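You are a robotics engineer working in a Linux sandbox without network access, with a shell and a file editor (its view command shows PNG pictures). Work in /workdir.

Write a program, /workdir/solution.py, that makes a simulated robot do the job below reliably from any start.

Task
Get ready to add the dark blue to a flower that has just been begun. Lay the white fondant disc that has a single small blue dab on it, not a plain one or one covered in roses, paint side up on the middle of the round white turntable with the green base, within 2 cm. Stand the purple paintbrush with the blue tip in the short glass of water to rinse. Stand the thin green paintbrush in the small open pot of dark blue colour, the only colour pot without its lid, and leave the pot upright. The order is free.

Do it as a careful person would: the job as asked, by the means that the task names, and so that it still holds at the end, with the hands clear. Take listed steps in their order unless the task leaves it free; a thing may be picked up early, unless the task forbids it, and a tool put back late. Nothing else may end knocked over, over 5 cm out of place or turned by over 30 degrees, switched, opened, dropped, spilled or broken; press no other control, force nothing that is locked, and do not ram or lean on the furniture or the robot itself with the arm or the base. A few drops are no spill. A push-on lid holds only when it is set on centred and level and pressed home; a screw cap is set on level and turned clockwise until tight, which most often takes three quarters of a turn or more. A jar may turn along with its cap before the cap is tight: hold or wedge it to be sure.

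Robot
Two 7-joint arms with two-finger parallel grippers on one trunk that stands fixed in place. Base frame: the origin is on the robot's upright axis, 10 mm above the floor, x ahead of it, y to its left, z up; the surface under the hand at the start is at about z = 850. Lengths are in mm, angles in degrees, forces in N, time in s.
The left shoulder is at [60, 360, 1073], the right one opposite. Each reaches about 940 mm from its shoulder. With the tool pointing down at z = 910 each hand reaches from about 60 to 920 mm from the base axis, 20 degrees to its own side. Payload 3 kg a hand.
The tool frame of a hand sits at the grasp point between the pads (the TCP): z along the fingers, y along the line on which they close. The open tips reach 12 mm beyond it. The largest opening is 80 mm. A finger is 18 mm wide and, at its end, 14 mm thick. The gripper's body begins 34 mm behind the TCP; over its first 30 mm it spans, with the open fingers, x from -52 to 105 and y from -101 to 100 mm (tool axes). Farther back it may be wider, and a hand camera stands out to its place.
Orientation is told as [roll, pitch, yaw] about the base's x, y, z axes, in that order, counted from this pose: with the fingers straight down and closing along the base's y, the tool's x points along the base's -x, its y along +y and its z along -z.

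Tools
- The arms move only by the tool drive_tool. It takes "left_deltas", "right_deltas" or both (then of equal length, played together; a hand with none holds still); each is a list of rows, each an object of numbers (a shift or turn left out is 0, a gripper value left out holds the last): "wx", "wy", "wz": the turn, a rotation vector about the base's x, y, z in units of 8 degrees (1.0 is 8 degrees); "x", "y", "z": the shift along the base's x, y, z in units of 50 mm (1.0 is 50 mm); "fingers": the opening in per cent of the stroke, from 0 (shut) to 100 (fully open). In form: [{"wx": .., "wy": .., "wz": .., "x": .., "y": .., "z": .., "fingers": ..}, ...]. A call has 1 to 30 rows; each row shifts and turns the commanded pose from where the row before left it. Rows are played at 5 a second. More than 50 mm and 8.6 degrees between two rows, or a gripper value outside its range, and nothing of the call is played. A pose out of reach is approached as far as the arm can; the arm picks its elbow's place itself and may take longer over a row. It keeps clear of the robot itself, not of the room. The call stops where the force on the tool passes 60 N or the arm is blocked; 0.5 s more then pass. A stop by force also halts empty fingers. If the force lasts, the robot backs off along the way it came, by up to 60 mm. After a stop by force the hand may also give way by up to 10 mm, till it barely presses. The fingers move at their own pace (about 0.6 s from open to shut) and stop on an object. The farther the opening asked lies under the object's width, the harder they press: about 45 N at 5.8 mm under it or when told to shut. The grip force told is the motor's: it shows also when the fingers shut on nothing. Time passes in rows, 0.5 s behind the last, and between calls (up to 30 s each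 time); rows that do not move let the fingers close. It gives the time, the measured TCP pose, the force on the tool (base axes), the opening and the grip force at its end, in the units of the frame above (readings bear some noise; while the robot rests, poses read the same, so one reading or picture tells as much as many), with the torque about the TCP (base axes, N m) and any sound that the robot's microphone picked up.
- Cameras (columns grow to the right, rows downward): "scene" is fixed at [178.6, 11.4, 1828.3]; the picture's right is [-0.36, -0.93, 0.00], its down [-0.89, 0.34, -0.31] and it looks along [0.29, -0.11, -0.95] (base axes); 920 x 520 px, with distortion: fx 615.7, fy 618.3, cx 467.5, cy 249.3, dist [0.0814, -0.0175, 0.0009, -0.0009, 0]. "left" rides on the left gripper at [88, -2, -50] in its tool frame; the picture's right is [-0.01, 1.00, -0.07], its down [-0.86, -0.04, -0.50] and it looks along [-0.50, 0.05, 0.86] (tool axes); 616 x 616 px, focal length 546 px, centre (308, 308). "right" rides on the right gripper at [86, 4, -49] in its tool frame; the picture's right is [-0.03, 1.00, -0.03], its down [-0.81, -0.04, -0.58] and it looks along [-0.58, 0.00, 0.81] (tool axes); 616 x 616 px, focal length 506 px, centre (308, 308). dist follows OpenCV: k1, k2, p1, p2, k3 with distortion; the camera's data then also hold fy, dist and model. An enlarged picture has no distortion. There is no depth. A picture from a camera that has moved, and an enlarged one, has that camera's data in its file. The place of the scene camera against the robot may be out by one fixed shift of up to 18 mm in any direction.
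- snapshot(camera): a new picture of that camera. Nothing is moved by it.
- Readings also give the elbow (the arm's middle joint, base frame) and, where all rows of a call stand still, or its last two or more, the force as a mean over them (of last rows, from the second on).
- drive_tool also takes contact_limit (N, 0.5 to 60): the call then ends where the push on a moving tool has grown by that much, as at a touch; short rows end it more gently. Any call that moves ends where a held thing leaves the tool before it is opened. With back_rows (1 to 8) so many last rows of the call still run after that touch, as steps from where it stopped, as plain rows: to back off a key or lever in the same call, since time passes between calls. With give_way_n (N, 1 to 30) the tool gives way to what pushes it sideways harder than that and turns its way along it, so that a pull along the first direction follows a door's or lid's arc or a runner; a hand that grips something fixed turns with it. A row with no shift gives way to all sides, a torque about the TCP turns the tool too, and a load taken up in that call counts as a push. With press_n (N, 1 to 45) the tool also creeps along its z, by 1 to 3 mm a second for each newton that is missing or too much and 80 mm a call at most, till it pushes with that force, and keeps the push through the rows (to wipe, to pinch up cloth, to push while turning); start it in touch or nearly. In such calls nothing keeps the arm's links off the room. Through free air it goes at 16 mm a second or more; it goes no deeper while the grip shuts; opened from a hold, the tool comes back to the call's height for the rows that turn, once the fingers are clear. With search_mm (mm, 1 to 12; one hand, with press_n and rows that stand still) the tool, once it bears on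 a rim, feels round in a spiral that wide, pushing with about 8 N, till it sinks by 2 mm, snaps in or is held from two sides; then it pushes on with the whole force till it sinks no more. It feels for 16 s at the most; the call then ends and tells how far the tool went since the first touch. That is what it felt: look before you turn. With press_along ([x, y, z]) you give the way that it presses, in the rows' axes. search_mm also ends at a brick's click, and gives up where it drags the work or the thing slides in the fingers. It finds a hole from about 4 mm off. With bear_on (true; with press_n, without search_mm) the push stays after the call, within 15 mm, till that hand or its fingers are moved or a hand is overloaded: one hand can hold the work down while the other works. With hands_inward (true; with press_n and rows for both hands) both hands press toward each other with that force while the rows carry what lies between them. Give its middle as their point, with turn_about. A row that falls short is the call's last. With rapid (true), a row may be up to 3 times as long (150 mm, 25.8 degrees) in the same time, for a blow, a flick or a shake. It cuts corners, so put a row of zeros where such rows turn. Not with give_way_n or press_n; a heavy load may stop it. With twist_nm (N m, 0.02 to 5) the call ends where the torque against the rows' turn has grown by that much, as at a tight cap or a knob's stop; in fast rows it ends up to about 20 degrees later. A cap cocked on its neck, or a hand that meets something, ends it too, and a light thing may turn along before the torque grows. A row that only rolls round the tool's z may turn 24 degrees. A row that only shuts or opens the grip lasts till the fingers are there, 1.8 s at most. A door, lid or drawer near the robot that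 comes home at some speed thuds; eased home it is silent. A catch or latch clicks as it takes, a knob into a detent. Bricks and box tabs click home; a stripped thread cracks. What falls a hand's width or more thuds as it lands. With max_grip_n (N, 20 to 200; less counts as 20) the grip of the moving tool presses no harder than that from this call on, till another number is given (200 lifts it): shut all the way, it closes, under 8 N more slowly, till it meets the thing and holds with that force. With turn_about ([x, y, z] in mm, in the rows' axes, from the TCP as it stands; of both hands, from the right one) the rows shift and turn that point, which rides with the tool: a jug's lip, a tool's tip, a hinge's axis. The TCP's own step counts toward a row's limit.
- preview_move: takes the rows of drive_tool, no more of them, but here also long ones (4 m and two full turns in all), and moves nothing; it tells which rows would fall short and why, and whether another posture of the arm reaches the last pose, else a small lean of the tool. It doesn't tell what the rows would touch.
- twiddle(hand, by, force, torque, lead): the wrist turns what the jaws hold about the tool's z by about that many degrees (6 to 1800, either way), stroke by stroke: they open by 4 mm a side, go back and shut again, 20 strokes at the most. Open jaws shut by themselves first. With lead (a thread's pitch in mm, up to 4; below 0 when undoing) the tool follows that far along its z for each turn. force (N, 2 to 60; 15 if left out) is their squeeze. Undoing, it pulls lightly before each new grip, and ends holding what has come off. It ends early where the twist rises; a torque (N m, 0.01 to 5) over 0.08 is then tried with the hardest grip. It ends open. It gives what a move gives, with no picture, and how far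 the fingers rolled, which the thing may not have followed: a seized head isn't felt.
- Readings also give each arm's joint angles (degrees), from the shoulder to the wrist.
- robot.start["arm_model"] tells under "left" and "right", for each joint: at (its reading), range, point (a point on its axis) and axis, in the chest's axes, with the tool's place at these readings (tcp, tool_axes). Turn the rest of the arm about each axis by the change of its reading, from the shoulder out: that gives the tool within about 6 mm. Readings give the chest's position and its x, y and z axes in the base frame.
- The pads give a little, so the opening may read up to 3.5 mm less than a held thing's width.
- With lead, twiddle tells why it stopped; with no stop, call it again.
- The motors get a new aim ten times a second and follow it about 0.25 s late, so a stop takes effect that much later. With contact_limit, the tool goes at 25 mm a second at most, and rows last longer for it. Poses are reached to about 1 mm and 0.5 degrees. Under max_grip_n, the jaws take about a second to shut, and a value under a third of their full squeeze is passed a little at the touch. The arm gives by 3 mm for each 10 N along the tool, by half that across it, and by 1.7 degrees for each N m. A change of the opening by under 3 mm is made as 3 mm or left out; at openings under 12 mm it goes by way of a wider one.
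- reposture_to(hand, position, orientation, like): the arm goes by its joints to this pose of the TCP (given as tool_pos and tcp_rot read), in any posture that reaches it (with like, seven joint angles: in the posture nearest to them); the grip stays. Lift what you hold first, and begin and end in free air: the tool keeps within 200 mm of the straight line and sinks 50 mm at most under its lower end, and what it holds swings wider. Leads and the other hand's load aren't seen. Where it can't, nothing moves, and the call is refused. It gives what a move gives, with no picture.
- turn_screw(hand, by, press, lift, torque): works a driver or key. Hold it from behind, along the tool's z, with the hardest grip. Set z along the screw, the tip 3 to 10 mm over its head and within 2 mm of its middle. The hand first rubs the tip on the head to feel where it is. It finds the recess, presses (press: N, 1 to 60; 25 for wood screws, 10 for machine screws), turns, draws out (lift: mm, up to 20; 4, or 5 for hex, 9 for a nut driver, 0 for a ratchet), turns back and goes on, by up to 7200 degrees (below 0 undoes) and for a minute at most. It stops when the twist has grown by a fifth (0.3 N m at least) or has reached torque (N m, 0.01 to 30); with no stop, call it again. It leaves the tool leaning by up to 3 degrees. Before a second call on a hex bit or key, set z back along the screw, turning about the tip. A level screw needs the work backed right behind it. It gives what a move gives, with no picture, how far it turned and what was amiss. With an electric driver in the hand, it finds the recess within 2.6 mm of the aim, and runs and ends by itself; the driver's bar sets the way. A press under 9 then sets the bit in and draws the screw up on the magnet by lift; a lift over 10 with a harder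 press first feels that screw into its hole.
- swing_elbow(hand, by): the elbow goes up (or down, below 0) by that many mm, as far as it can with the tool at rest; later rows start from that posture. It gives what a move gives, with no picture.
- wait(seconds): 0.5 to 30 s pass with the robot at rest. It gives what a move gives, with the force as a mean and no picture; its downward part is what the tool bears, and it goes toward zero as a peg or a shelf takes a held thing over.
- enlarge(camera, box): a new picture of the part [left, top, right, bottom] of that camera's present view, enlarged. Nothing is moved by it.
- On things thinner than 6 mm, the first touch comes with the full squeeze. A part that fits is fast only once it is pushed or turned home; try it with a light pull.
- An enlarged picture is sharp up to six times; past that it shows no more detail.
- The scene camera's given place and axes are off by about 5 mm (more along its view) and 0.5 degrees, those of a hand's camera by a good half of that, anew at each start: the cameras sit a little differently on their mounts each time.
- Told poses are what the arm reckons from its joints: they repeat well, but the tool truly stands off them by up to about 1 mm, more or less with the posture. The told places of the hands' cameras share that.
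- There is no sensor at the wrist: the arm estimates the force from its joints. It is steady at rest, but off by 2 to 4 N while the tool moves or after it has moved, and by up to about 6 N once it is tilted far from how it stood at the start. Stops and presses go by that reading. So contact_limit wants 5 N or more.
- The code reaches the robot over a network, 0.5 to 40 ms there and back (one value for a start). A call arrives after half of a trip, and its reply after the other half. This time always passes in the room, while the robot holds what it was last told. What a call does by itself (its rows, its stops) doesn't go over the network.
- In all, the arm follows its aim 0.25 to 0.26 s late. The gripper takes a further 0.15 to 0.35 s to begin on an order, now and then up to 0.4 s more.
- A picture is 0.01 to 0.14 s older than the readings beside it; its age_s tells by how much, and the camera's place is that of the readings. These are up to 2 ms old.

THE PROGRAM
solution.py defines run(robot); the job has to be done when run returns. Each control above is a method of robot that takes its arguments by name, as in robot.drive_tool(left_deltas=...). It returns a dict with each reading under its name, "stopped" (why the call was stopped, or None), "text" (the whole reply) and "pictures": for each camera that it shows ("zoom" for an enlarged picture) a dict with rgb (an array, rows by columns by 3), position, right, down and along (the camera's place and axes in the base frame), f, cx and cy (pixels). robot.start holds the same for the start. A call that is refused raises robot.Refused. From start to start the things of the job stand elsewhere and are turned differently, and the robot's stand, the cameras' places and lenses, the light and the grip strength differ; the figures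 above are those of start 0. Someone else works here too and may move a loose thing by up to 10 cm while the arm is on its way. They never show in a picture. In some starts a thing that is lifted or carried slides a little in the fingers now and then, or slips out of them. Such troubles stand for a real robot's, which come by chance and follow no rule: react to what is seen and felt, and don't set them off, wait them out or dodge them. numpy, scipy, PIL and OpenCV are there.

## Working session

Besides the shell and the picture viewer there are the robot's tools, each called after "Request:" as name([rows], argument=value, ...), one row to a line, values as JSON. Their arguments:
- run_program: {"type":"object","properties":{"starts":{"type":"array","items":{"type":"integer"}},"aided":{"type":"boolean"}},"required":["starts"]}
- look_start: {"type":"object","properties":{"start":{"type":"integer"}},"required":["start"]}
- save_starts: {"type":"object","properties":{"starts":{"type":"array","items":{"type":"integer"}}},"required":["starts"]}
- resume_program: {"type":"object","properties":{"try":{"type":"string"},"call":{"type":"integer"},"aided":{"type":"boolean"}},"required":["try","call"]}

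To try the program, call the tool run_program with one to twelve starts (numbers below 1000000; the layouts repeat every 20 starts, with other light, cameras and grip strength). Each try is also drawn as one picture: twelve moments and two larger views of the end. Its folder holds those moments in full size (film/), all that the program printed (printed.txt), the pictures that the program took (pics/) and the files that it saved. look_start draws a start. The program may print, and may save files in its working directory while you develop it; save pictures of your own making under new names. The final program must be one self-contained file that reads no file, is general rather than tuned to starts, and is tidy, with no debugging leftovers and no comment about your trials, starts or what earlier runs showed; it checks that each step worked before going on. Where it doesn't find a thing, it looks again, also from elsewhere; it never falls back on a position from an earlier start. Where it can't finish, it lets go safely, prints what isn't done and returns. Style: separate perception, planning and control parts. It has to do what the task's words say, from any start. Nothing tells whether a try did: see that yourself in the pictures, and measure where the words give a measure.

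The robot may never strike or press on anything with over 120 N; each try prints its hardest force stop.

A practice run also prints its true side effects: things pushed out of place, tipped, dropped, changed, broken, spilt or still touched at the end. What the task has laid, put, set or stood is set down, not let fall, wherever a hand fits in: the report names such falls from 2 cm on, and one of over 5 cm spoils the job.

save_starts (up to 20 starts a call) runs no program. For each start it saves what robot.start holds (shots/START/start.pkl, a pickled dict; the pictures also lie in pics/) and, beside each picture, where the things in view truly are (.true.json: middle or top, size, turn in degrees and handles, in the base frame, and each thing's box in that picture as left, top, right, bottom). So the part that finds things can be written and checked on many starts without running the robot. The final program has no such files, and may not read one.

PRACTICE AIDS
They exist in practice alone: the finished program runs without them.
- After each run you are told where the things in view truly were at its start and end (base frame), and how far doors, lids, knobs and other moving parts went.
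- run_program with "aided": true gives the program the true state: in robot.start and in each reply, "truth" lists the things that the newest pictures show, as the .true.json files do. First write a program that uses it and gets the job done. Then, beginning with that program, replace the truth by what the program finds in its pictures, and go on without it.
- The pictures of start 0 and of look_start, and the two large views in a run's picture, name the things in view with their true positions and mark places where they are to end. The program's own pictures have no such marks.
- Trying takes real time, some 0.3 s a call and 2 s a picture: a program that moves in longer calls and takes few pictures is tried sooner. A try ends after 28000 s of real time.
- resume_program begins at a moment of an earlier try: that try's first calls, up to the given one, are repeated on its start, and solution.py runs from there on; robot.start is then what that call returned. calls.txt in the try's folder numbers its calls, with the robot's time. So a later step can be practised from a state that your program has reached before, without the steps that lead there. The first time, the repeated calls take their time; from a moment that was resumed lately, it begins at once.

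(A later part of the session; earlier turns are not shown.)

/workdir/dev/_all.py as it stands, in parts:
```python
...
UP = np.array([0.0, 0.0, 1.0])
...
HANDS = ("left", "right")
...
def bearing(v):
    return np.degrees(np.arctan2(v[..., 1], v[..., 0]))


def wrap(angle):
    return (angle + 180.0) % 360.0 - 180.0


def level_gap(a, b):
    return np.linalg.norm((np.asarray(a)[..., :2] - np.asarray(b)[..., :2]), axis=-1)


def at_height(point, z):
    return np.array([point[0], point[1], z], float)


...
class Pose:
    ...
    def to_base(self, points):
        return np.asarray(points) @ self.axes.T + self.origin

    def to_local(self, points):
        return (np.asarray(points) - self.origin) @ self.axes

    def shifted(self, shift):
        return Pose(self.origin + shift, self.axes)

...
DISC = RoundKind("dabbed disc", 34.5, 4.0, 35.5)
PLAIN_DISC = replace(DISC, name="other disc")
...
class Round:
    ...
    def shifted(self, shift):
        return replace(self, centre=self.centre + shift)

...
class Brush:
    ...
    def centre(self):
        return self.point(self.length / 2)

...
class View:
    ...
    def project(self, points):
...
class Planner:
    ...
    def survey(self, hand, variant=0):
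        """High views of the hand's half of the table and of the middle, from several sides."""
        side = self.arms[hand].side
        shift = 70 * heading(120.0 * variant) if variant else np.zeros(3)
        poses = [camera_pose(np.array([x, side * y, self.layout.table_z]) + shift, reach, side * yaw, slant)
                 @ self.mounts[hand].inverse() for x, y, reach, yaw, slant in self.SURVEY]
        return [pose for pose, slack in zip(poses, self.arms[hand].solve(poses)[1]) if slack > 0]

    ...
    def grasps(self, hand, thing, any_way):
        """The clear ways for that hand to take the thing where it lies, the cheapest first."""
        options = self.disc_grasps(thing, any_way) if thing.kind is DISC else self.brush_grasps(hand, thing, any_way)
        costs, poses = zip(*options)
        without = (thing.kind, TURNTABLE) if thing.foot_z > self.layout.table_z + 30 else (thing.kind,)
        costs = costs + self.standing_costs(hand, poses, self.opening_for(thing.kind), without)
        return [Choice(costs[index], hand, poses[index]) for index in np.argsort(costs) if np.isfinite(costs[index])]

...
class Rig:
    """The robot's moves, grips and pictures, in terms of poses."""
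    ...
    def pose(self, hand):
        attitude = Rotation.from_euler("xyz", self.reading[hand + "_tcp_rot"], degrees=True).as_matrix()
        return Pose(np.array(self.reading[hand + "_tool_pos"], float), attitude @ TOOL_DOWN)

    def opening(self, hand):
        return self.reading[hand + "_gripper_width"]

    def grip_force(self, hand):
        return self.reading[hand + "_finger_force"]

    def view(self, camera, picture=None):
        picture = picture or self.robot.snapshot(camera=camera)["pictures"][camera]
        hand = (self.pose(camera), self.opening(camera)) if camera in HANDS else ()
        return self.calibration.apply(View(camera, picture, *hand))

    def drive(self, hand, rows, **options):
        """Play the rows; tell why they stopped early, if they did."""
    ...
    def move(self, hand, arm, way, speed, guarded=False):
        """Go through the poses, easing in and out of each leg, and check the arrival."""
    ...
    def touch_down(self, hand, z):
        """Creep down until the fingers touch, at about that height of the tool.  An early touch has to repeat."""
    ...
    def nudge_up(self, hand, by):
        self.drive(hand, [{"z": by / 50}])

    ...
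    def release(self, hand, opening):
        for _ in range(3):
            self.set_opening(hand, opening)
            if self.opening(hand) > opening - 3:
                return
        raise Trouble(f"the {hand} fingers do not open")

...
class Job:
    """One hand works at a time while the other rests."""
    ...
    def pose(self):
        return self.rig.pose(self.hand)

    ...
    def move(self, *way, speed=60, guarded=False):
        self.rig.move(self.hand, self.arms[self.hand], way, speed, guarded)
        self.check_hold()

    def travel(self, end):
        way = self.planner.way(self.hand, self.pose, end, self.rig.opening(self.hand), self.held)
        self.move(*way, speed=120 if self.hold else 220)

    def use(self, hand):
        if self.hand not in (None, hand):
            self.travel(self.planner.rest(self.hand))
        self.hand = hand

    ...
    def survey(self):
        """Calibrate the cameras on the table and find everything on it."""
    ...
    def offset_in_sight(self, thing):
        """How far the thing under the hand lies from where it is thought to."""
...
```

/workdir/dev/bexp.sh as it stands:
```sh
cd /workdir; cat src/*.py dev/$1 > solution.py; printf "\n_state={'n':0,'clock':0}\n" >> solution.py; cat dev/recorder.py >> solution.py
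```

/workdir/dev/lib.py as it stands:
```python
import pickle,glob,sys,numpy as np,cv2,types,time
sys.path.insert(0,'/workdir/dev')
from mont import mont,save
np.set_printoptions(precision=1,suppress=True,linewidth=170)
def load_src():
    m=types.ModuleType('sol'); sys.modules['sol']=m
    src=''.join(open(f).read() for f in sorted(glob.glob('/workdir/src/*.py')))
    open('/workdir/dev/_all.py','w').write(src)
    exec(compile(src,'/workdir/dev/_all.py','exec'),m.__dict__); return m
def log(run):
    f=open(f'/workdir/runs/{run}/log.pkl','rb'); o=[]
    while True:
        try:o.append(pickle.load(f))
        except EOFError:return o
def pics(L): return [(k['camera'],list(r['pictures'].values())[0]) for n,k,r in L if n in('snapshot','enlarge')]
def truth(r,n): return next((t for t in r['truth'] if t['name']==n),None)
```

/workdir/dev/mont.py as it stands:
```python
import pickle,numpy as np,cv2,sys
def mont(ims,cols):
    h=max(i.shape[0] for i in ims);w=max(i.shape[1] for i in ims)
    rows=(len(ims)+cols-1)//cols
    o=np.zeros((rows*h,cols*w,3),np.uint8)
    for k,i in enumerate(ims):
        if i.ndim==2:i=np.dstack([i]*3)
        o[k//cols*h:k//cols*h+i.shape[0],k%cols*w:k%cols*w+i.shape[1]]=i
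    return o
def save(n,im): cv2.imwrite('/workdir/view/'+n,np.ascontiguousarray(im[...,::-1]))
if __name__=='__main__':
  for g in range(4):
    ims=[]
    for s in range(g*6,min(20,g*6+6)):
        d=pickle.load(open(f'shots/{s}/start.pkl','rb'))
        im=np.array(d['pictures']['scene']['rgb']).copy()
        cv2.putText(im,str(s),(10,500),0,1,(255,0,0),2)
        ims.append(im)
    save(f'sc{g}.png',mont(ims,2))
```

```bash
cd /workdir/dev && cat grips.py; python3 grips.py 012; python3 grips.py 013; python3 grips.py 014
```

```text
from lib import *
import os
for d in sorted(sum((glob.glob(f'/workdir/runs/{a}*') for a in sys.argv[1:]),[])):
    run=d.split('/')[-1]
    if not os.path.exists(d+'/log.pkl'): continue
    L=log(run);o=[];size=None;on=0;pc=0
    for i,(n,k,r) in enumerate(L):
        t=truth(r,'part-painted topper') if r.get('truth') else None
        if t and not size:size=t['size']
        if n=='drive_tool':
            h='left' if 'left_deltas' in k else 'right'
            f=[round(x['fingers']*.8,1) for x in k[h+'_deltas'] if 'fingers' in x]
            w,g=r[h+'_gripper_width'],r[h+'_finger_force']
            if f and 55<f[-1]<79:on=3
            if on:
                o.append(f"{'#%d>%s'%(i,f[-1]) if f else ''}({w},{g}{'!' if r['stopped'] else ''} {r['clock']-pc:.1f}s)");on-=1
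        pc=r.get('clock',pc)
    if o:print(run[:3]+run[9:],size and size[:2],*o[:26])
01217 [68.0, 70.0] #33>67.5(67.6,3.7 1.0s) (67.6,3.2! 0.5s) #35>76.6(76.6,0.1 0.9s) #36>66.6(67.8,3.3 1.1s) (67.8,3.8 0.8s) (67.8,3.5 1.7s)
0122 [68.0, 70.0] #34>67.5(66.6,4.4! 1.2s) (66.6,5.1 0.7s) (66.6,4.5 1.8s)
0123 [68.0, 70.0] #41>67.5(68.0,0.1 0.9s) (68.0,0.1 0.7s) #43>75.5(76.0,0.1 0.9s) #44>65.5(64.5,4.3 1.1s) (64.5,3.8 0.7s) (64.4,3.7 1.7s)
0124 [68.0, 70.0] #41>67.5(66.6,5.3 0.9s) (66.6,5.3 0.8s) (66.6,5.7 1.7s)
0125 [68.0, 70.0] #33>67.5(68.1,0.1 1.1s) (68.1,0.0 0.7s) #35>75.5(75.9,0.0 0.9s) #36>65.5(64.8,3.6! 1.2s) (64.8,4.4 0.7s) (64.8,4.1 1.8s)
0126 [68.0, 70.0] #33>67.5(66.1,3.9 1.4s) (66.1,4.3 0.7s) (66.1,4.2 1.7s)
01310 [68.0, 70.0] #33>67.5(68.0,0.1 1.1s) (68.0,0.1 0.7s) #35>75.5(76.0,0.0 0.9s) #36>65.5(62.5,27.8! 1.2s) (63.2,29.5 1.5s) (65.8,0.1 1.7s) #51>67.5(67.9,0.0 1.1s) (67.9,0.0 0.8s) #53>75.5(75.8,0.0 1.1s) #54>65.5(62.5,27.8! 1.2s) (66.0,2.9 1.2s) #56>74.5(74.1,0.0 1.1s) #57>64.5(65.4,5.5 1.1s) (65.5,6.0 0.7s) (65.5,6.1 1.8s)
01311 [68.0, 70.0] #33>67.5(66.4,2.5 1.1s) (66.4,2.9 0.8s) #35>76.5(76.4,0.2 0.9s) #36>66.5(66.9,1.6 1.1s) (66.9,2.2 0.7s) #38>75.0(75.0,0.1 1.1s) #39>65.0(65.8,3.8 1.0s) (65.8,3.3 0.7s) #41>74.2(73.9,0.1 0.9s) #42>64.2(65.2,5.2 0.9s) (65.2,5.5 0.7s) (65.2,5.2 1.7s)
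01312 [68.0, 70.0] #34>67.5(66.0,4.7 1.3s) (66.0,4.2 0.7s) (66.0,4.3 1.7s)
0134 [68.0, 70.0] #33>67.5(68.0,0.3 1.0s) (68.0,0.3 0.7s) #35>75.5(76.0,0.0 0.9s) #36>65.5(65.2,6.3! 1.1s) (65.2,6.2 0.7s) (65.2,6.2 1.8s)
0135 [68.0, 70.0] #33>67.5(68.1,0.3 1.0s) (68.1,0.1 0.8s) #35>75.5(75.9,0.1 0.9s) #36>65.5(64.8,4.3! 1.1s) (64.8,4.2 0.8s) (64.8,4.3 1.7s)
0137 [68.0, 70.0] #33>67.5(67.0,4.3! 1.1s) (67.0,4.3 0.8s) (67.0,4.0 1.7s)
0139 [68.0, 70.0] #33>67.5(66.1,3.4 1.4s) (66.1,3.1 0.7s) #35>76.5(77.0,0.2 1.1s) #36>66.5(67.0,1.3 2.0s) (63.6,2.9 1.2s) #38>75.5(76.0,0.1 0.8s) #39>65.5(65.8,4.0 0.9s) (65.8,4.1 0.7s) (65.8,3.2 1.7s) #55>67.5(67.6,0.4 1.0s) (67.6,0.4 0.7s) #57>75.5(75.6,0.0 1.1s) #58>65.5(66.2,2.0 1.1s) (66.2,1.8 0.8s) #60>73.9(74.2,0.1 0.9s) #61>63.9(61.6,23.6! 1.6s) (64.1,1.5 1.3s) #63>72.2(72.2,0.0 1.1s) #64>62.2(63.5,6.9 0.9s) (63.4,6.6 0.8s) (63.4,6.0 1.7s)
01414 [68.0, 70.0] #33>67.5(68.1,0.1 1.2s) (68.1,0.1 0.7s) #35>75.5(75.8,0.1 1.2s) #36>65.5(61.4,18.1! 1.4s) (65.5,1.0 0.7s) (65.5,1.3 0.8s) #39>73.7(73.6,0.0 1.1s) #40>63.7(64.4,3.5 1.1s) (64.4,2.8 0.8s) #42>72.5(72.5,0.0 0.9s) #43>62.6(63.6,4.4 1.2s) (63.6,4.5 0.7s) (63.6,5.0 1.7s)
01415 [68.0, 70.0] #33>67.5(68.0,0.1 1.0s) (68.0,0.1 0.7s) #35>75.5(76.0,0.1 1.2s) #36>65.5(65.5,3.5! 1.3s) (65.5,3.8 0.8s) (65.5,4.2 1.7s)
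01416 [68.0, 70.0] #33>67.5(68.2,0.4 2.2s) (64.7,2.9 1.4s) (67.9,1.8 0.7s) #37>76.2(75.8,0.0 1.1s) #38>66.2(67.0,4.0 1.0s) (67.0,3.4 0.7s) #40>75.5(75.0,0.1 1.1s) #41>65.5(66.6,4.7 0.9s) (66.6,5.3 0.7s) (66.6,5.2 1.7s)
01418 [68.0, 70.0] #33>67.5(66.9,3.5! 1.2s) (66.9,3.4 0.7s) #35>76.7(77.0,0.0 1.2s) #36>66.7(66.7,3.8! 1.3s) (66.7,3.5 0.8s) (66.7,3.5 1.7s)
01419 [68.0, 70.0] #43>67.5(66.6,3.9 1.2s) (66.4,3.3 0.7s) #45>76.7(76.5,0.0 1.2s) #46>66.7(67.0,1.8 1.1s) (67.0,2.4 0.8s) #48>75.4(75.0,0.0 0.9s) #49>65.4(66.1,4.2 1.1s) (66.1,4.2 0.8s) (66.1,3.8 1.7s) #64>67.5(68.0,0.0 1.0s) (68.0,0.0 0.8s) #66>75.5(76.0,0.0 1.1s) #67>65.5(65.8,0.2 1.9s) (65.8,0.8 0.7s) #69>73.5(73.8,0.1 1.2s) #70>63.5(59.0,19.6! 1.4s) (63.8,0.6 0.7s) (63.8,0.6 0.8s) #73>71.5(71.8,0.0 0.9s) #74>61.5(62.1,8.0 1.0s) (57.4,20.4! 0.4s) (62.1,0.5 0.8s) #79>69.8(69.6,0.0 1.1s) #80>59.9(60.5,3.4 1.0s) (60.5,3.6 0.7s) (60.5,3.3 1.8s)
01420 [68.0, 70.0] #34>67.5(67.2,7.0! 1.2s) (67.2,7.0 0.7s) (67.2,7.2 1.7s)
01421 [68.0, 70.0] #33>67.5(68.1,0.0 1.1s) (68.1,0.0 0.8s) #35>75.5(75.8,0.0 0.9s) #36>65.5(64.8,7.9 1.3s) (64.8,7.3 0.7s) (64.8,7.5 1.7s)
0148 [68.0, 70.0] #34>67.5(65.8,3.0 1.3s) (65.8,3.5 0.7s) (65.8,4.2 1.8s)
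```

```bash
cd /workdir/runs; for r in 015_start9 015_start10 015_start14 015_start5; do echo == $r; cut -c1-330 $r/out.txt | head -12; done; cat ../dev/recorder.py; cat ../dev/lib.py
```

```text
== 015_start9
Traceback (most recent call last):
  File "solution.py", line 1814, in run
    try: _run(_Recorder(robot))
         ~~~~^^^^^^^^^^^^^^^^^^
  File "solution.py", line 1777, in run
    R.set_opening(H,80);J.travel(g.shifted(40*UP));J.move(g.shifted(12*UP),speed=20)
                                                   ~~~~~~^^^^^^^^^^^^^^^^^^^^^^^^^^^
  File "solution.py", line 1393, in move
    self.rig.move(self.hand, self.arms[self.hand], way, speed, guarded)
    ~~~~~~~~~~~~~^^^^^^^^^^^^^^^^^^^^^^^^^^^^^^^^^^^^^^^^^^^^^^^^^^^^^^
  File "solution.py", line 1294, in move
    raise Trouble(stopped or f"the {hand} hand fell short of its pose")
== 015_start10
  # y0 up0.1 67>67.2/1.0,1.1s>67.2/0.9  66>62.7/28.0!,1.3s>66.6/2.9  | LOST stopped in row 20 (right hand): the held thing lef [-37.0, 33.0, -2.0]
  # y90 up1.0 69>69.2/1.3,1.1s>69.2/1.2  68>67.3/6.2!,1.1s>67.3/6.1  | end [-1.0, 0.0, -0.0] 0 6.2
  # y30 up1.1 67>67.2/0.7,1.1s>67.2/1.0  66>62.7/27.5!,1.2s>66.6/2.5  | LOST stopped in row 7 (right hand): the held thing left [-5.0, 6.0, -2.0]
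  # y120 up0.0 69>69.0/0.7,1.1s>69.0/1.0  68>68.4/1.8,1.2s>68.4/1.8  67>64.4/28.8!,1.2s>67.9/3.8  | LOST stopped in row 20 (right hand): the held thing lef [38.0, -21.0, -8.0]
  # y60 up0.0 69>69.3/1.3,0.9s>69.3/0.8  68>67.7/6.2!,1.3s>67.7/6.4  | end [-0.0, 0.0, 0.0] 0 6.1
  # y150 up1.1 68>67.9/0.6,1.5s>67.9/0.2  67>67.2/1.9,1.1s>67.2/2.0  66>62.9/28.3!,1.1s>66.7/3.7  | end [-1.0, -0.0, -0.0] 0 3.2
  # y15 up1.0 67>67.0/1.1,0.9s>67.0/0.9  66>66.4/2.3,1.1s>66.4/1.9  65>65.3/6.5,1.3s>65.3/6.6  | end [0.0, 1.0, 0.0] 0 6.6
  # y105 up0.0 69>69.2/0.8,1.1s>69.2/0.7  68>64.5/27.2!,1.5s>68.4/2.9  | LOST stopped in row 2 (right hand): the held thing left [0.0, 0.0, -2.0]
== 015_start14
  # y0 up0.1 68>66.6/6.0,1.1s>66.2/5.6  | end [0.0, 0.0, -0.0] 0 5.7
  # y90 up1.1 67>67.3/0.1,0.9s>67.0/0.9  66>64.8/8.0,1.1s>64.4/5.6  | end [-0.0, -0.0, -0.0] 0 5.4
  # y30 up0.9 67>67.3/0.8,1.1s>67.3/1.4  66>61.4/16.8!,1.3s>66.2/1.2  65>64.4/3.5,0.9s>64.4/3.9  | end [0.0, 0.0, -0.0] 0 3.5
  # y120 up0.1 68>66.6/6.2,1.1s>66.6/5.4  | end [-1.0, -0.0, -0.0] 0 6.0
  # y60 up0.0 | end [-0.0, -1.0, 14.0] 0 0.0
  # y150 up1.1 68>68.5/0.4,0.9s>68.1/0.9  67>62.5/18.7!,1.2s>67.3/0.7  65>65.1/2.4,1.1s>65.1/2.4  | end [0.0, -0.0, -0.0] 0 2.5
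  # y15 up1.0 66>66.2/0.7,1.2s>66.2/0.7  65>64.4/8.6,1.0s>65.5/0.9  | LOST stopped in row 3 (right hand): the held thing left [0.0, 1.0, -0.0]
  # y105 up0.0 65>64.4/3.4!,1.3s>64.4/4.2  | end [0.0, 0.0, 0.0] 0 3.9
== 015_start5
  # y0 up0.0 67>67.2/0.4,1.0s>67.2/0.8  66>65.7/0.0,1.7s>65.7/0.1  | end [-0.0, 0.0, 14.0] 0 0.0
  # y30 up0.9 | end [1.0, 0.0, 14.0] 0 0.1
  # y60 up0.0 68>67.8/0.3,1.2s>67.8/0.5  67>66.9/1.4,1.1s>66.9/1.3  66>66.3/1.9,1.2s>66.3/2.0  65>64.5/5.1!,1.2s>64.5/5.0  | end [-1.0, 1.0, 0.0] 0 5.3
Traceback (most recent call last):
  File "solution.py", line 1814, in run
    try: _run(_Recorder(robot))
         ~~~~^^^^^^^^^^^^^^^^^^
  File "solution.py", line 1777, in run
    R.set_opening(H,80);J.travel(g.shifted(40*UP));J.move(g.shifted(12*UP),speed=20)
                        ~~~~~~~~^^^^^^^^^^^^^^^^^^
  File "solution.py", line 1398, in travel
    self.move(*way, speed=120 if self.hold else 220)


class _Recorder:
    def __init__(self, robot):
        self._r = robot; self.Refused = robot.Refused; self.start = robot.start
        self._f = open('log.pkl', 'wb'); self._put('start', {}, robot.start)
    def _put(self, name, k, r):
        import pickle
        pickle.dump((name, k, r), self._f); self._f.flush()
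    def __getattr__(self, name):
        def call(**k):
            r = getattr(self._r, name)(**k); self._put(name, k, r); _state['n'] += 1; _state['clock'] = r.get('clock', _state['clock']); return r
        return call
_run = run
def run(robot):
    import contextlib, traceback
    with open('out.txt', 'w') as f, contextlib.redirect_stdout(f):
        try: _run(_Recorder(robot))
        except Exception: traceback.print_exc(file=f)
    print(''.join(l[:160] for l in open('out.txt') if not l.startswith('  #'))[-700:])
import pickle,glob,sys,numpy as np,cv2,types,time
sys.path.insert(0,'/workdir/dev')
from mont import mont,save
np.set_printoptions(precision=1,suppress=True,linewidth=170)
def load_src():
    m=types.ModuleType('sol'); sys.modules['sol']=m
    src=''.join(open(f).read() for f in sorted(glob.glob('/workdir/src/*.py')))
    open('/workdir/dev/_all.py','w').write(src)
    exec(compile(src,'/workdir/dev/_all.py','exec'),m.__dict__); return m
def log(run):
    f=open(f'/workdir/runs/{run}/log.pkl','rb'); o=[]
    while True:
        try:o.append(pickle.load(f))
        except EOFError:return o
def pics(L): return [(k['camera'],list(r['pictures'].values())[0]) for n,k,r in L if n in('snapshot','enlarge')]
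def truth(r,n): return next((t for t in r['truth'] if t['name']==n),None)
```

```bash
cd /workdir/dev && python3 - <<'E'
from lib import *
for run in ('015_start10','015_start14','013_start9','014_start19'):
    L=log(run);print(run)
    for i,(n,k,r) in enumerate(L):
        if n=='drive_tool' and r['stopped'] and 'left the' in r['stopped']:
            h='left' if 'left_deltas' in k else 'right'
            rows=k[h+'_deltas']
            if any('fingers' in x for x in rows) or len(rows)<2: continue
            t=truth(r,'part-painted topper')
            print(i,len(rows),r['stopped'][:200],r[h+'_tool_pos'],r[h+'_gripper_width'],r[h+'_finger_force'],t and (t['centre'],t['tilt']), 'prev',L[i-1][2].get(h+'_gripper_width'),L[i-1][2].get(h+'_finger_force'),L[i-1][2].get(h+'_tool_pos'),r['text'].split('\n')[-1][:100])
L=log('015_start10')
for i,(n,k,r) in enumerate(L):
    if n=='drive_tool' and r['stopped'] and 'left the' in r['stopped']:
        print(k,r['text']);break
print(truth(L[0][2],'part-painted topper'))
E
```

```text
015_start10
26 28 stopped in row 20 (right hand): the held thing left the tool; the commanded pose is now the measured one [453.7, -90.5, 981.2] 65.8 0.1 ([501.0, -83.0, 857.0], 3) prev 66.6 3.2 [453.9, -67.0, 885.2] stopped in row 20 (right hand): the held thing left the tool; the commanded pose is now the measured
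70 28 stopped in row 7 (right hand): the held thing left the tool; the commanded pose is now the measured one [502.4, -96.3, 980.7] 65.8 0.1 ([509.0, -80.0, 857.0], 1) prev 66.6 2.8 [502.0, -83.0, 885.6] stopped in row 7 (right hand): the held thing left the tool; the commanded pose is now the measured 
91 28 stopped in row 20 (right hand): the held thing left the tool; the commanded pose is now the measured one [509.6, -93.0, 980.8] 67.0 0.0 ([508.0, -123.0, 863.0], 0) prev 67.9 3.7 [508.7, -79.7, 885.0] stopped in row 20 (right hand): the held thing left the tool; the commanded pose is now the measured
183 6 stopped in row 2 (right hand): the held thing left the tool; the commanded pose is now the measured one [508.1, -124.7, 867.3] 64.6 26.0 ([508.0, -126.0, 857.0], 0) prev 68.4 2.9 [508.3, -124.9, 865.0] stopped in row 2 (right hand): the held thing left the tool; the commanded pose is now the measured 
015_start14
182 6 stopped in row 3 (right hand): the held thing left the tool; the commanded pose is now the measured one [584.0, 40.6, 881.9] 64.4 0.1 ([584.0, 43.0, 859.0], 0) prev 65.5 0.9 [584.0, 40.5, 870.7] stopped in row 3 (right hand): the held thing left the tool; the commanded pose is now the measured 
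013_start9
42 26 stopped in row 4 (right hand): the held thing left the tool; the commanded pose is now the measured one [625.3, 19.6, 969.1] 64.6 0.0 ([631.0, 18.0, 872.0], 0) prev 65.8 3.2 [625.5, 19.6, 901.9] stopped in row 4 (right hand): the held thing left the tool; the commanded pose is now the measured 
014_start19
52 17 stopped in row 5 (right hand): the held thing left the tool; the commanded pose is now the measured one [640.7, -155.1, 963.5] 65.1 0.1 ([648.0, -163.0, 854.0], 0) prev 66.1 3.8 [640.5, -155.3, 884.9] stopped in row 5 (right hand): the held thing left the tool; the commanded pose is now the measured 
83 17 stopped in row 17 (right hand): the held thing left the tool; the commanded pose is now the measured one [495.5, -332.5, 969.6] 59.5 0.0 ([506.0, -322.0, 904.0], 0) prev 60.5 3.3 [648.7, -163.8, 885.1] stopped in row 17 (right hand): the held thing left the tool; the commanded pose is now the measured
{'right_deltas': [{'fingers': 82.5}]} clock: 31.1
left_tool_pos: [299.8, 360.2, 1232.8]
left_tcp_rot: [0.0, -0.1, 0.1]
left_contact_force: [0.7, -0.3, 0.0]
left_mean force: [0.69, -0.28, 0.08]
left_moment: [0.04, 0.02, -0.11]
left_gripper_width: 80.0
left_finger_force: 0.2
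left_joint angles: [14.7, -57.9, -7.8, 140.4, -6.7, 97.2, 9.8]
left_elbow: [-153.9, 428.1, 1310.0]
right_tool_pos: [453.9, -67.0, 865.3]
right_tcp_rot: [0.2, 0.0, -60.0]
right_contact_force: [0.1, 0.3, 0.6]
right_mean force: [0.14, 0.37, 0.56]
right_moment: [-0.05, 0.21, -0.02]
right_gripper_width: 62.7
right_finger_force: 28.0
right_joint angles: [-11.0, 16.5, 45.3, 138.7, -22.9, 31.4, 112.9]
right_elbow: [213.9, -330.0, 1358.9]
right joints allow a turn about the tool's z of: [10.0, -350.0]
chest position: [-0.0, -0.0, 1073.0]
chest axes: [[1.0, 0.0, 0.0], [0.0, 1.0, 0.0], [0.0, 0.0, 1.0]]
stopped in row 1 (right hand): the held thing left the tool; the commanded pose is now the measured one
{'name': 'part-painted topper', 'centre': [454.0, -67.0, 855.0], 'size': [68.0, 70.0, 4.0], 'yaw': 155.0, 'tilt': 0, 'foot_top_z': [853.0, 857.0]}
```

```bash
cd /workdir
cat > dev/exp_grip2.py <<'E'

WS=(64,63,64.5,63.5)
def run(robot):
    J=Job(robot);R=J.rig;J.survey();P=J.planner;Lo=J.layout
    def near(c):
        ts=[t for t in R.reading['truth'] if 'topper' in t['name'] and level_gap(t['centre'],c)<30]
        return ts[0] if ts else None
    def st(s=None): return f"{R.opening(J.hand)}/{R.grip_force(J.hand)}{'!' if s else ''}"
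    discs=[Lo.things.pop(DISC)]+[o for o in Lo.others if o.kind is PLAIN_DISC][:1]
    Lo.others.append(discs[0]);n=0
    for d in discs:
        Lo.others=[o for o in Lo.others if o is not d];used=[];D=replace(d,kind=DISC)
        while len(used)<5:
            gs=sorted((g for h in HANDS for g in P.grasps(h,D,False) if g.pose.axes[2,2]<-.99 and g.cost<3),key=lambda g:g.cost+(g.hand!=J.hand))
            gs=[g for g in gs if all(abs(wrap(2*(bearing(g.pose.axes[:,1])-u)))>60 for u in used)]
            if not gs:break
            g=gs[0].pose;H=gs[0].hand;used.append(bearing(g.axes[:,1]));J.use(H)
            try:
                J.travel(g.shifted(55*UP));t=near(D.centre)
                if not t or level_gap(t['centre'],D.centre)>5:print('moved');break
                o=J.offset_in_sight(D);D=D.shifted(o);g=g.shifted(o)
                J.move(g.shifted(4*UP),speed=25,guarded=True);R.touch_down(H,g.origin[2]);R.nudge_up(H,.4)
                g=J.pose;w=WS[n%len(WS)];n+=1
                s=R.drive(H,[{'fingers':w/.8}]);a=st(s);s=R.drive(H,[{}]);b=st(s)
                print(f"  # y{(used[-1]-t['yaw'])%180:.0f} {w}>{a} {b}",end=' ')
                c0=g.to_local(near(D.centre)['centre'])
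                J.move(g.shifted(20*UP),speed=30)
                J.move(g.shifted(115*UP),g.shifted(20*UP),g.shifted(115*UP),g.shifted(14*UP),speed=120)
                t=near(D.centre);print('| end',(J.pose.to_local(t['centre'])-c0).round().astype(int).tolist(),t['tilt'],st())
                J.move(g.shifted(4*UP),speed=20,guarded=True);R.touch_down(H,g.origin[2]);R.nudge_up(H,.6)
            except Trouble as e:print('  # | FAIL',str(e)[:70],st())
            R.release(H,80);J.move(J.pose.shifted(55*UP));t=near(D.centre)
            if not t:break
            D=replace(D,centre=at_height(np.array(t['centre']),D.centre[2]))
        Lo.others.append(D)
    J.use(None)
E
sh dev/bexp.sh exp_grip2.py
```

```text
(no output)
```

Request:
run_program(starts=[10,14,19,9], aided=true)

```text
start 10: the program ran to its end; ended at 236 s after 110 calls; force stops 0; side effects: none; picture: runs/016_start10/film.png
truly, at the start (base frame, mm): part-painted topper middle [454.0, -67.0, 855.0], turned 155.0 degrees; turntable top top [467.0, -324.0, 903.0], turned -93.0 degrees; purple paintbrush middle [667.0, -133.0, 857.0], turned -60.0 degrees; water glass middle [685.0, -283.0, 893.0], turned 12.0 degrees; green liner brush middle [493.0, 201.0, 857.0], turned -93.0 degrees; gel colour pot middle [367.0, -164.0, 871.0], turned 90.0 degrees; turntable plate middle [467.0, -324.0, 897.0], turned to -0.0 degrees (shut 0.0, open 360.0); paint palette middle [746.0, 70.0, 860.0], turned -112.0 degrees; plain topper middle [703.0, -92.0, 855.0], turned -141.0 degrees; fondant lump middle [652.0, 308.0, 864.0]; orange wash brush middle [628.0, -434.0, 857.0], turned 176.0 degrees; white lid middle [870.0, -47.0, 887.0], turned -79.0 degrees; pink lid middle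 [846.0, -104.0, 887.0], turned -96.0 degrees; cocktail stick middle [769.0, 292.0, 858.0], turned -32.0 degrees; cocktail stick middle [781.0, 284.0, 858.0], turned -31.0 degrees
truly, at the end (base frame, mm): part-painted topper middle [454.0, -67.0, 855.0], turned 154.0 degrees; turntable top top [467.0, -324.0, 903.0], turned -93.0 degrees; purple paintbrush middle [667.0, -133.0, 857.0], turned -60.0 degrees; water glass middle [685.0, -283.0, 893.0], turned 12.0 degrees; green liner brush middle [493.0, 201.0, 857.0], turned -93.0 degrees; gel colour pot middle [367.0, -164.0, 871.0], turned 90.0 degrees; turntable plate middle [467.0, -324.0, 897.0], turned to -0.0 degrees (shut 0.0, open 360.0); icing turntable middle [467.0, -324.0, 872.0], turned -93.0 degrees
truly, parts that move: turntable plate turns from 0 (shut) to 360 (open) degrees: -0 at the start, -0 to -0 on the way, -0 at the end

start 14: the program ran to its end; ended at 323 s after 149 calls; force stops 0; side effects: none; picture: runs/016_start14/film.png
truly, at the start (base frame, mm): part-painted topper middle [582.0, 38.0, 859.0], turned -112.0 degrees; turntable top top [497.0, -310.0, 907.0], turned -92.0 degrees; purple paintbrush middle [696.0, -116.0, 861.0], turned -59.0 degrees; water glass middle [571.0, -116.0, 897.0], turned 25.0 degrees; green liner brush middle [519.0, 216.0, 861.0], turned -92.0 degrees; gel colour pot middle [410.0, -182.0, 875.0], turned 68.0 degrees; turntable plate middle [497.0, -310.0, 901.0], turned to 0.0 degrees (shut 0.0, open 360.0); fondant lump middle [677.0, 324.0, 868.0]; orange wash brush middle [659.0, -418.0, 861.0], turned 177.0 degrees; paint palette middle [786.0, 94.0, 864.0], turned -93.0 degrees; cocktail stick middle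 [793.0, 274.0, 862.0], turned -60.0 degrees; cocktail stick middle [786.0, 287.0, 862.0], turned -61.0 degrees; cocktail stick middle [800.0, 261.0, 862.0], turned -62.0 degrees; pink dusting brush middle [663.0, -464.0, 861.0], turned 173.0 degrees; cocktail stick middle [808.0, 247.0, 862.0], turned -60.0 degrees; stick dish middle [797.0, 268.0, 861.0], turned -151.0 degrees
truly, at the end (base frame, mm): part-painted topper middle [582.0, 38.0, 859.0], turned -113.0 degrees; turntable top top [497.0, -310.0, 907.0], turned -92.0 degrees; purple paintbrush middle [696.0, -116.0, 861.0], turned -59.0 degrees; water glass middle [571.0, -116.0, 897.0], turned 25.0 degrees; green liner brush middle [519.0, 216.0, 861.0], turned -92.0 degrees; gel colour pot middle [410.0, -182.0, 875.0], turned 68.0 degrees; turntable plate middle [497.0, -310.0, 901.0], turned to 0.0 degrees (shut 0.0, open 360.0); icing turntable middle [497.0, -310.0, 876.0], turned -92.0 degrees
truly, parts that move: turntable plate turns from 0 (shut) to 360 (open) degrees: 0 at the start, 0 to 0 on the way, 0 at the end

start 19: the program ran to its end; ended at 243 s after 110 calls; force stops 0; side effects: none; picture: runs/016_start19/film.png
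truly, at the start (base frame, mm): part-painted topper middle [568.0, -171.0, 854.0], turned 113.0 degrees; turntable top top [494.0, -333.0, 901.0], turned -93.0 degrees; purple paintbrush middle [696.0, -143.0, 855.0], turned -60.0 degrees; water glass middle [685.0, -386.0, 891.0], turned -80.0 degrees; green liner brush middle [524.0, 192.0, 855.0], turned -93.0 degrees; gel colour pot middle [562.0, 6.0, 869.0], turned 158.0 degrees; turntable plate middle [494.0, -333.0, 896.0], turned to -0.0 degrees (shut 0.0, open 360.0)
truly, at the end (base frame, mm): part-painted topper middle [481.0, -156.0, 854.0], turned 115.0 degrees; turntable top top [494.0, -333.0, 901.0], turned -93.0 degrees; purple paintbrush middle [696.0, -143.0, 855.0], turned -60.0 degrees; water glass middle [685.0, -386.0, 891.0], turned -80.0 degrees; green liner brush middle [524.0, 192.0, 855.0], turned -93.0 degrees; gel colour pot middle [562.0, 6.0, 869.0], turned 158.0 degrees; turntable plate middle [494.0, -333.0, 896.0], turned to -0.0 degrees (shut 0.0, open 360.0); icing turntable middle [494.0, -333.0, 870.0], turned -93.0 degrees
truly, parts that move: turntable plate turns from 0 (shut) to 360 (open) degrees: -0 at the start, -0 to -0 on the way, -0 at the end
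moved

start 9: the program ran to its end; ended at 176 s after 78 calls; force stops 0; side effects: none; picture: runs/016_start9/film.png
truly, at the start (base frame, mm): part-painted topper middle [625.0, 20.0, 872.0], turned -83.0 degrees; turntable top top [443.0, -280.0, 919.0], turned -92.0 degrees; purple paintbrush middle [641.0, -86.0, 873.0], turned -59.0 degrees; water glass middle [517.0, -44.0, 909.0], turned -23.0 degrees; green liner brush middle [461.0, 245.0, 873.0], turned -92.0 degrees; gel colour pot middle [300.0, -136.0, 887.0], turned 62.0 degrees; turntable plate middle [443.0, -280.0, 914.0], turned to 0.0 degrees (shut 0.0, open 360.0); orange wash brush middle [606.0, -387.0, 873.0], turned 177.0 degrees; gold dust pan middle [732.0, -245.0, 876.0], turned -47.0 degrees; pink dusting brush middle [610.0, -433.0, 873.0], turned 173.0 degrees; purple lid middle [815.0, -228.0, 903.0], turned -81.0 degrees; red lid middle [834.0, -287.0, 903.0], turned -102.0 degrees; gel colour pot middle [815.0, -228.0, 887.0], turned -81.0 degrees; yellow lid middle [830.0, -171.0, 903.0], turned -85.0 degrees; plain topper middle [679.0, -55.0, 872.0], turned -140.0 degrees; gel colour pot middle [834.0, -287.0, 887.0], turned -102.0 degrees
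truly, at the end (base frame, mm): part-painted topper middle [626.0, 21.0, 872.0], turned -81.0 degrees; turntable top top [443.0, -280.0, 919.0], turned -92.0 degrees; purple paintbrush middle [641.0, -86.0, 873.0], turned -59.0 degrees; water glass middle [517.0, -44.0, 909.0], turned -23.0 degrees; green liner brush middle [461.0, 245.0, 873.0], turned -92.0 degrees; gel colour pot middle [300.0, -136.0, 887.0], turned 62.0 degrees; turntable plate middle [443.0, -280.0, 914.0], turned to 0.0 degrees (shut 0.0, open 360.0); icing turntable middle [443.0, -280.0, 888.0], turned -92.0 degrees
truly, parts that move: turntable plate turns from 0 (shut) to 360 (open) degrees: 0 at the start, 0 to 0 on the way, 0 at the end
```

```bash
cd /workdir/runs && for r in 016_*; do echo == $r; cut -c1-160 $r/out.txt; done
```

```text
== 016_start10
  # y157 64>65.9/12.0 65.8/11.1 | end [0, 0, 0] 0 65.8/11.7
  # y103 63>65.3/18.1 65.3/17.9 | end [-1, -1, 0] 1 65.3/18.2
  # y50 64.5>65.4/5.8 65.4/6.1   # | FAIL stopped in row 6 (left hand): the held thing left the tool; the comman 64.0/0.1
  # y14 63.5>62.1/34.0! 62.1/34.0 | end [1, -1, 0] 0 62.1/34.2
  # y111 64>64.7/3.9 64.9/4.1 | end [0, 0, 1] 0 64.9/3.6
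  # y51 63>65.1/14.8 65.1/14.6 | end [0, 0, 0] 0 65.1/14.7
== 016_start14
  # y52 64>65.1/4.1 65.1/4.3 | end [0, 1, 0] 0 65.1/3.8
  # y88 63>65.5/9.7 65.5/9.6 | end [0, 0, 0] 0 65.5/9.3
  # y130 64.5>66.2/5.4 66.2/5.3 | end [0, 0, 0] 0 66.2/5.4
  # y166 63.5>65.1/6.8 65.1/6.6 | end [0, -1, -1] 0 65.1/6.7
  # y16 64>65.1/3.3 65.1/3.7 | end [0, 0, 0] 0 65.1/3.7
  # y86 63>64.4/4.7 64.4/3.9 | end [0, 0, 0] 0 64.4/4.2
  # y50 64.5>65.9/5.9 65.9/6.4 | end [0, -1, 0] 0 65.9/6.0
  # y21 63.5>65.9/9.1 65.9/9.3 | end [-1, 0, 0] 0 65.9/9.1
  # y123 64>64.8/2.7 64.8/2.6 | end [1, -1, -1] 0 64.4/2.4
== 016_start19
  # y175 64>65.3/4.1 65.3/4.7 | end [0, -1, 1] 0 65.3/4.4
  # y49 63>64.3/5.1 64.3/4.7   # | FAIL stopped in row 10 (left hand): the held thing left the tool; the comma 63.0/0.2
moved
  # y63 64.5>65.1/4.1 65.1/4.7   # | FAIL stopped in row 17 (right hand): the held thing left the tool; the comm 64.0/0.1
  # y108 63.5>63.4/4.4! 63.4/4.3 | end [0, 0, 0] 0 63.4/4.4
  # y144 64>64.6/2.9 64.8/2.7   # | FAIL stopped in row 11 (right hand): the held thing left the tool; the comm 64.0/0.0
  # y51 63>65.0/7.6 65.0/6.9 | end [1, 0, 1] 1 65.0/6.7
  # y5 64.5>64.8/3.2 64.6/1.3!   # | FAIL stopped in row 12 (right hand): the held thing left the tool; the comm 64.3/0.1
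== 016_start9
  # y65 64>65.4/4.2 65.4/4.4 | end [-1, 0, 3] 2 65.2/4.0
  # y176 63>64.8/5.9 64.8/5.7 | end [0, 0, 0] 0 64.8/5.8
  # y50 64.5>66.2/4.5 66.2/5.4 | end [1, 0, 0] 0 65.6/6.0
  # y116 63.5>64.4/2.8 64.4/2.5 | end [0, 0, 1] 0 64.4/3.1
```

```bash
cd /workdir/dev; python3 - <<'E'
from lib import *
for run in ('016_start10','016_start14','016_start19','016_start9'):
    L=log(run);print(run)
    z=truth(L[0][2],'water glass')['foot_top_z'][0]
    for i,(n,k,r) in enumerate(L):
        if n=='drive_tool':
            h='left' if 'left_deltas' in k else 'right'
            f=[round(x['fingers']*.8,1) for x in k[h+'_deltas'] if 'fingers' in x]
            if f and f[-1]<70:
                a,b=L[i-2][2],L[i-1][2]
                print(i,h[0],f[-1],r[h+'_gripper_width'],r[h+'_finger_force'],'z',[round(x[h+'_tool_pos'][2]-z,1) for x in (a,b,r)],'Fz',[x[h+'_contact_force'][2] for x in (a,b,r)],r[h+'_tcp_rot'])
E
ls ../runs | head -12; cat ../runs/001*/printed.txt | head -20; cat ../runs/002_start0/printed.txt | head
```

```text
016_start10
28 l 64.0 65.9 12.0 z [12.3, 12.7, 12.7] Fz [1.4, -0.1, 0.2] [0.1, -0.2, 41.9]
44 l 63.0 65.3 18.1 z [12.5, 12.5, 12.5] Fz [2.2, 1.8, 1.6] [0.0, 0.1, 167.8]
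59 l 64.5 65.4 5.8 z [12.5, 12.5, 12.5] Fz [2.4, 2.2, 1.6] [0.1, 0.1, -65.8]
71 l 63.5 62.1 34.0 z [12.4, 12.4, 12.4] Fz [3.1, 2.6, 2.5] [0.1, -0.1, -102.2]
86 l 64.0 64.7 3.9 z [12.4, 12.4, 12.5] Fz [1.9, 1.6, 1.4] [0.0, -0.1, -120.0]
101 l 63.0 65.1 14.8 z [12.6, 12.6, 12.6] Fz [2.1, 1.5, 1.3] [0.1, -0.2, 0.0]
016_start14
27 l 64.0 65.1 4.1 z [12.1, 12.2, 12.2] Fz [0.8, 0.6, 0.4] [-0.1, -0.1, 30.2]
41 l 63.0 65.5 9.7 z [12.2, 12.2, 12.2] Fz [2.3, 1.8, 0.4] [0.0, 0.0, -114.0]
55 l 64.5 66.2 5.4 z [12.0, 12.0, 12.0] Fz [1.1, 0.9, 0.8] [0.0, 0.3, -71.7]
69 l 63.5 65.1 6.8 z [12.2, 12.2, 12.1] Fz [3.0, 3.1, 2.7] [-0.1, -0.1, -35.9]
83 l 64.0 65.1 3.3 z [12.3, 12.3, 12.2] Fz [2.2, 2.2, 2.0] [0.3, 0.0, -6.0]
98 r 63.0 64.4 4.7 z [12.0, 12.0, 12.2] Fz [2.5, 2.5, 2.1] [0.2, -0.3, 48.1]
112 r 64.5 65.9 5.9 z [11.9, 12.0, 11.9] Fz [0.5, 0.4, 0.1] [0.1, 0.0, 11.8]
126 r 63.5 65.9 9.1 z [11.9, 11.9, 11.9] Fz [1.9, 1.4, 1.3] [0.0, -0.1, -18.1]
140 r 64.0 64.8 2.7 z [12.2, 12.2, 12.2] Fz [1.7, 1.5, 1.2] [-0.1, -0.1, 84.0]
016_start19
27 l 64.0 65.3 4.1 z [13.5, 13.5, 13.5] Fz [1.7, 1.3, 1.1] [0.0, -0.1, 18.0]
41 l 63.0 64.3 5.1 z [13.6, 13.6, 13.6] Fz [1.4, 1.5, 1.4] [0.1, -0.1, -108.1]
54 r 64.5 65.1 4.1 z [13.8, 13.4, 13.4] Fz [1.0, 1.1, 1.2] [0.0, 0.1, 0.0]
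65 r 63.5 63.4 4.4 z [13.4, 13.4, 13.4] Fz [0.6, 0.8, 0.2] [0.0, -0.1, 30.3]
79 r 64.0 64.6 2.9 z [13.4, 13.4, 13.6] Fz [2.1, 1.8, -0.1] [0.2, 0.2, 66.0]
90 r 63.0 65.0 7.6 z [13.7, 13.7, 13.7] Fz [2.1, 2.2, 1.7] [0.1, 0.0, -30.3]
104 r 64.5 64.8 3.2 z [13.5, 13.5, 13.5] Fz [-1.4, -1.2, -1.1] [-0.1, 0.0, 101.9]
016_start9
27 r 64.0 65.4 4.2 z [12.9, 13.0, 12.9] Fz [3.1, 2.7, 2.4] [0.0, -0.3, 72.0]
41 r 63.0 64.8 5.9 z [12.8, 12.8, 12.8] Fz [1.1, 1.0, 1.0] [0.0, -0.1, -173.8]
55 r 64.5 66.2 4.5 z [12.8, 12.8, 12.9] Fz [1.7, 1.8, 0.9] [0.0, -0.1, 180.0]
69 r 63.5 64.4 2.8 z [12.8, 12.8, 12.8] Fz [1.8, 1.7, 1.6] [0.0, 0.0, 65.7]
002_start0
003_start1
004_start1
004_start14
004_start2
004_start8
005_start23
005_start26
005_start29
005_start31
005_start35
005_start37
dict_keys(['stopped', 'text', 'clock', 'left_tool_pos', 'left_tcp_rot', 'left_contact_force', 'left_moment', 'left_gripper_width', 'left_finger_force', 'left_joint angles', 'left_elbow', 'right_tool_pos', 'right_tcp_rot', 'right_contact_force', 'right_moment', 'right_gripper_width', 'right_finger_force', 'right_joint angles', 'right_elbow', "left joints allow a turn about the tool's z of", 'chest position', 'chest axes', 'truth', 'pictures']) dict_keys([])
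clock: 1.3
left_tool_pos: [601.3, 147.5, 1201.1]
left_tcp_rot: [0.0, 0.0, 0.0]
left_contact_force: [0.5, 1.1, -0.7]
left_moment: [-0.16, 0.14, 0.02]
left_gripper_width: 80.0
left_finger_force: 0.0
left_joint angles: [16.8, 3.5, 4.8, 95.1, -0.3, 81.5, 21.7]
left_elbow: [155.0, 323.9, 1383.0]cat: '../runs/001*/printed.txt': No such file or directory
```

```bash
cd /workdir && sed -n 1,75p src/20_view.py; sed -n 38,44p runs/016_start19/calls.txt | cut -c1-150; grep -n "FINGER\|def finger_boxes" -A0 src/40_arm.py
```

```text
# =============================================================================
# Perception: pictures and calibration
# =============================================================================

@dataclass
class Grid:
    """A level raster in the base frame: rows run along x, columns along y."""
    x: tuple
    y: tuple
    cell: float

    @classmethod
    def around(cls, point, reach, cell):
        return cls((point[0] - reach, point[0] + reach), (point[1] - reach, point[1] + reach), cell)

    @property
    def shape(self):
        return tuple(int((high - low) / self.cell) + 1 for low, high in (self.x, self.y))

    def place(self, row, column, z):
        x, y = self.x[0] + row * self.cell, self.y[0] + column * self.cell
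        return np.stack(np.broadcast_arrays(x, y, z), -1).astype(float)

    def points(self, z):
        return self.place(*np.indices(self.shape), z)


WORK_AREA = Grid((210, 930), (-580, 540), 1.25)
ROUGH_TABLE_Z = 855.0


class View:
    """One picture, its camera's place, and which of its pixels the fingers leave free."""

    def __init__(self, camera, picture, tool=None, opening=None):
        self.camera = camera
        self.tool = tool
        self.rgb = np.asarray(picture["rgb"], np.float32) + 4.0
        self.light = np.log(self.rgb.mean(2))
        axes = np.column_stack([picture["right"], picture["down"], picture["along"]])
        self.told = Pose(np.array(picture["position"], float), Rotation.from_matrix(axes).as_matrix())
        self.pose = self.told
        self.focal = np.array([picture["f"], picture.get("fy", picture["f"])], float)
        self.middle = np.array([picture["cx"], picture["cy"]], float) - 0.5
        self.distortion = np.array(picture.get("dist", np.zeros(5)), float)
        self.white = np.ones(3, np.float32)
        self.free = np.ones(self.light.shape, np.float32)
        if tool is not None:
            for box in finger_boxes(opening):
                self.hide(tool.to_base(box_corners(np.array(box) + [-3, 3])))

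    def hide(self, points):
        hull = cv2.convexHull(np.clip(self.project(points), -5000, 5000).astype(np.int32))
        cv2.fillConvexPoly(self.free, hull, 0.0)

    def correct(self, offset):
        """Shift (first three numbers) and turn (last three) the camera in its own axes."""
        self.pose = self.told @ Pose(offset[:3], turn(offset[3:]))

    def project(self, points):
        local = self.pose.to_local(points)
        flat = local[..., :2] / np.maximum(local[..., 2:], 1.0)
        if self.distortion.any():
            k1, k2, p1, p2, k3 = self.distortion
            r2 = np.minimum((flat ** 2).sum(-1, keepdims=True), 2.0)
            tangential = np.array([p2, p1])
            flat = flat * (1 + r2 * (k1 + r2 * (k2 + r2 * k3)) + 2 * flat @ tangential[:, None]) + r2 * tangential
        return flat * self.focal + self.middle

    def rays(self, pixels):
        flat = (np.reshape(pixels, (-1, 2)) - self.middle) / self.focal
        if self.distortion.any():
            flat = cv2.undistortPoints(flat[:, None], np.eye(3), self.distortion)[:, 0]
        return unit(np.column_stack([flat, np.ones(len(flat))]) @ self.pose.axes.T)
38 93.7 s drive_tool
39 96.9 s drive_tool
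40 97.7 s drive_tool
41 99.0 s drive_tool
42 99.8 s drive_tool
43 101.5 s drive_tool
44 103.9 s drive_tool
```

```bash
cd /workdir && cat > dev/exp_grip3.py <<'E'

def run(robot):
    R=Rig(robot);H='left';v=R.view(H);g=R.pose(H)
    boxes=[]
    for s in (-1,1):
        u=v.project(g.to_base([0,s*34,8]));boxes.append([int(u[0]-55),int(u[1]-55),int(u[0]+55),int(u[1]+55)])
    def shot(tag):
        t=next((t for t in R.reading['truth'] if t['name']=='part-painted topper'),None)
        print(' ',tag,R.opening(H),R.grip_force(H),round(R.pose(H).origin[2]-t['centre'][2],1),t['tilt'])
        for b in boxes:robot.enlarge(camera=H,box=b)
    shot('open')
    R.drive(H,[{'fingers':63/.8}]);R.drive(H,[{}]);shot('grip')
    R.drive(H,[{'z':.05}]*8+[{}]);shot('lift')
    R.reading=robot.wait(seconds=8);shot('wait')
    R.drive(H,[{'z':.1}]*18+[{}]+[{'z':-.1}]*18+[{}]);shot('slow')
    R.drive(H,[{'z':.45}]*4+[{'z':-.45}]*4+[{}]);shot('fast')
E
sh dev/bexp.sh exp_grip3.py
```

```text
(no output)
```

Request:
resume_program(try="016_start19", call=40, aided=true)

```text
start 19: the program ran to its end; ended at 119 s after 19 calls; force stops 0; side effects: none; picture: runs/017_start19/film.png
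truly, at the start (base frame, mm): part-painted topper middle [568.0, -171.0, 854.0], turned 113.0 degrees; turntable top top [494.0, -333.0, 901.0], turned -93.0 degrees; purple paintbrush middle [696.0, -143.0, 855.0], turned -60.0 degrees; water glass middle [685.0, -386.0, 891.0], turned -80.0 degrees; green liner brush middle [524.0, 192.0, 855.0], turned -93.0 degrees; gel colour pot middle [562.0, 6.0, 869.0], turned 158.0 degrees; turntable plate middle [494.0, -333.0, 896.0], turned to -0.0 degrees (shut 0.0, open 360.0)
truly, at the end (base frame, mm): part-painted topper middle [570.0, -172.0, 854.0], turned 113.0 degrees; turntable top top [494.0, -333.0, 901.0], turned -93.0 degrees; purple paintbrush middle [696.0, -143.0, 855.0], turned -60.0 degrees; water glass middle [685.0, -386.0, 891.0], turned -80.0 degrees; green liner brush middle [524.0, 192.0, 855.0], turned -93.0 degrees; gel colour pot middle [562.0, 6.0, 869.0], turned 158.0 degrees; turntable plate middle [494.0, -333.0, 896.0], turned to -0.0 degrees (shut 0.0, open 360.0); icing turntable middle [494.0, -333.0, 870.0], turned -93.0 degrees; plain topper middle [741.0, -107.0, 854.0], turned -153.0 degrees; gold dust pan middle [810.0, -306.0, 858.0], turned -105.0 degrees; orange wash brush middle [655.0, -444.0, 855.0], turned 176.0 degrees; pink lid middle [875.0, -115.0, 885.0], turned -97.0 degrees; gel colour pot middle [875.0, -115.0, 869.0], turned -97.0 degrees; yellow lid middle [883.0, -232.0, 885.0], turned -86.0 degrees; purple lid middle [867.0, -289.0, 885.0], turned -82.0 degrees; green lid middle [891.0, -174.0, 885.0], turned -106.0 degrees
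truly, parts that move: turntable plate turns from 0 (shut) to 360 (open) degrees: -0 at the start, -0 to -0 on the way, -0 at the end
  open 80.0 0.1 10.5 0
  grip 64.3 4.3 10.4 0
  lift 64.3 5.2 10.4 0
  wait 64.3 5.2 10.3 0
  slow 63.0 0.0 88.0 1
  fast 63.0 0.0 87.6 0
```

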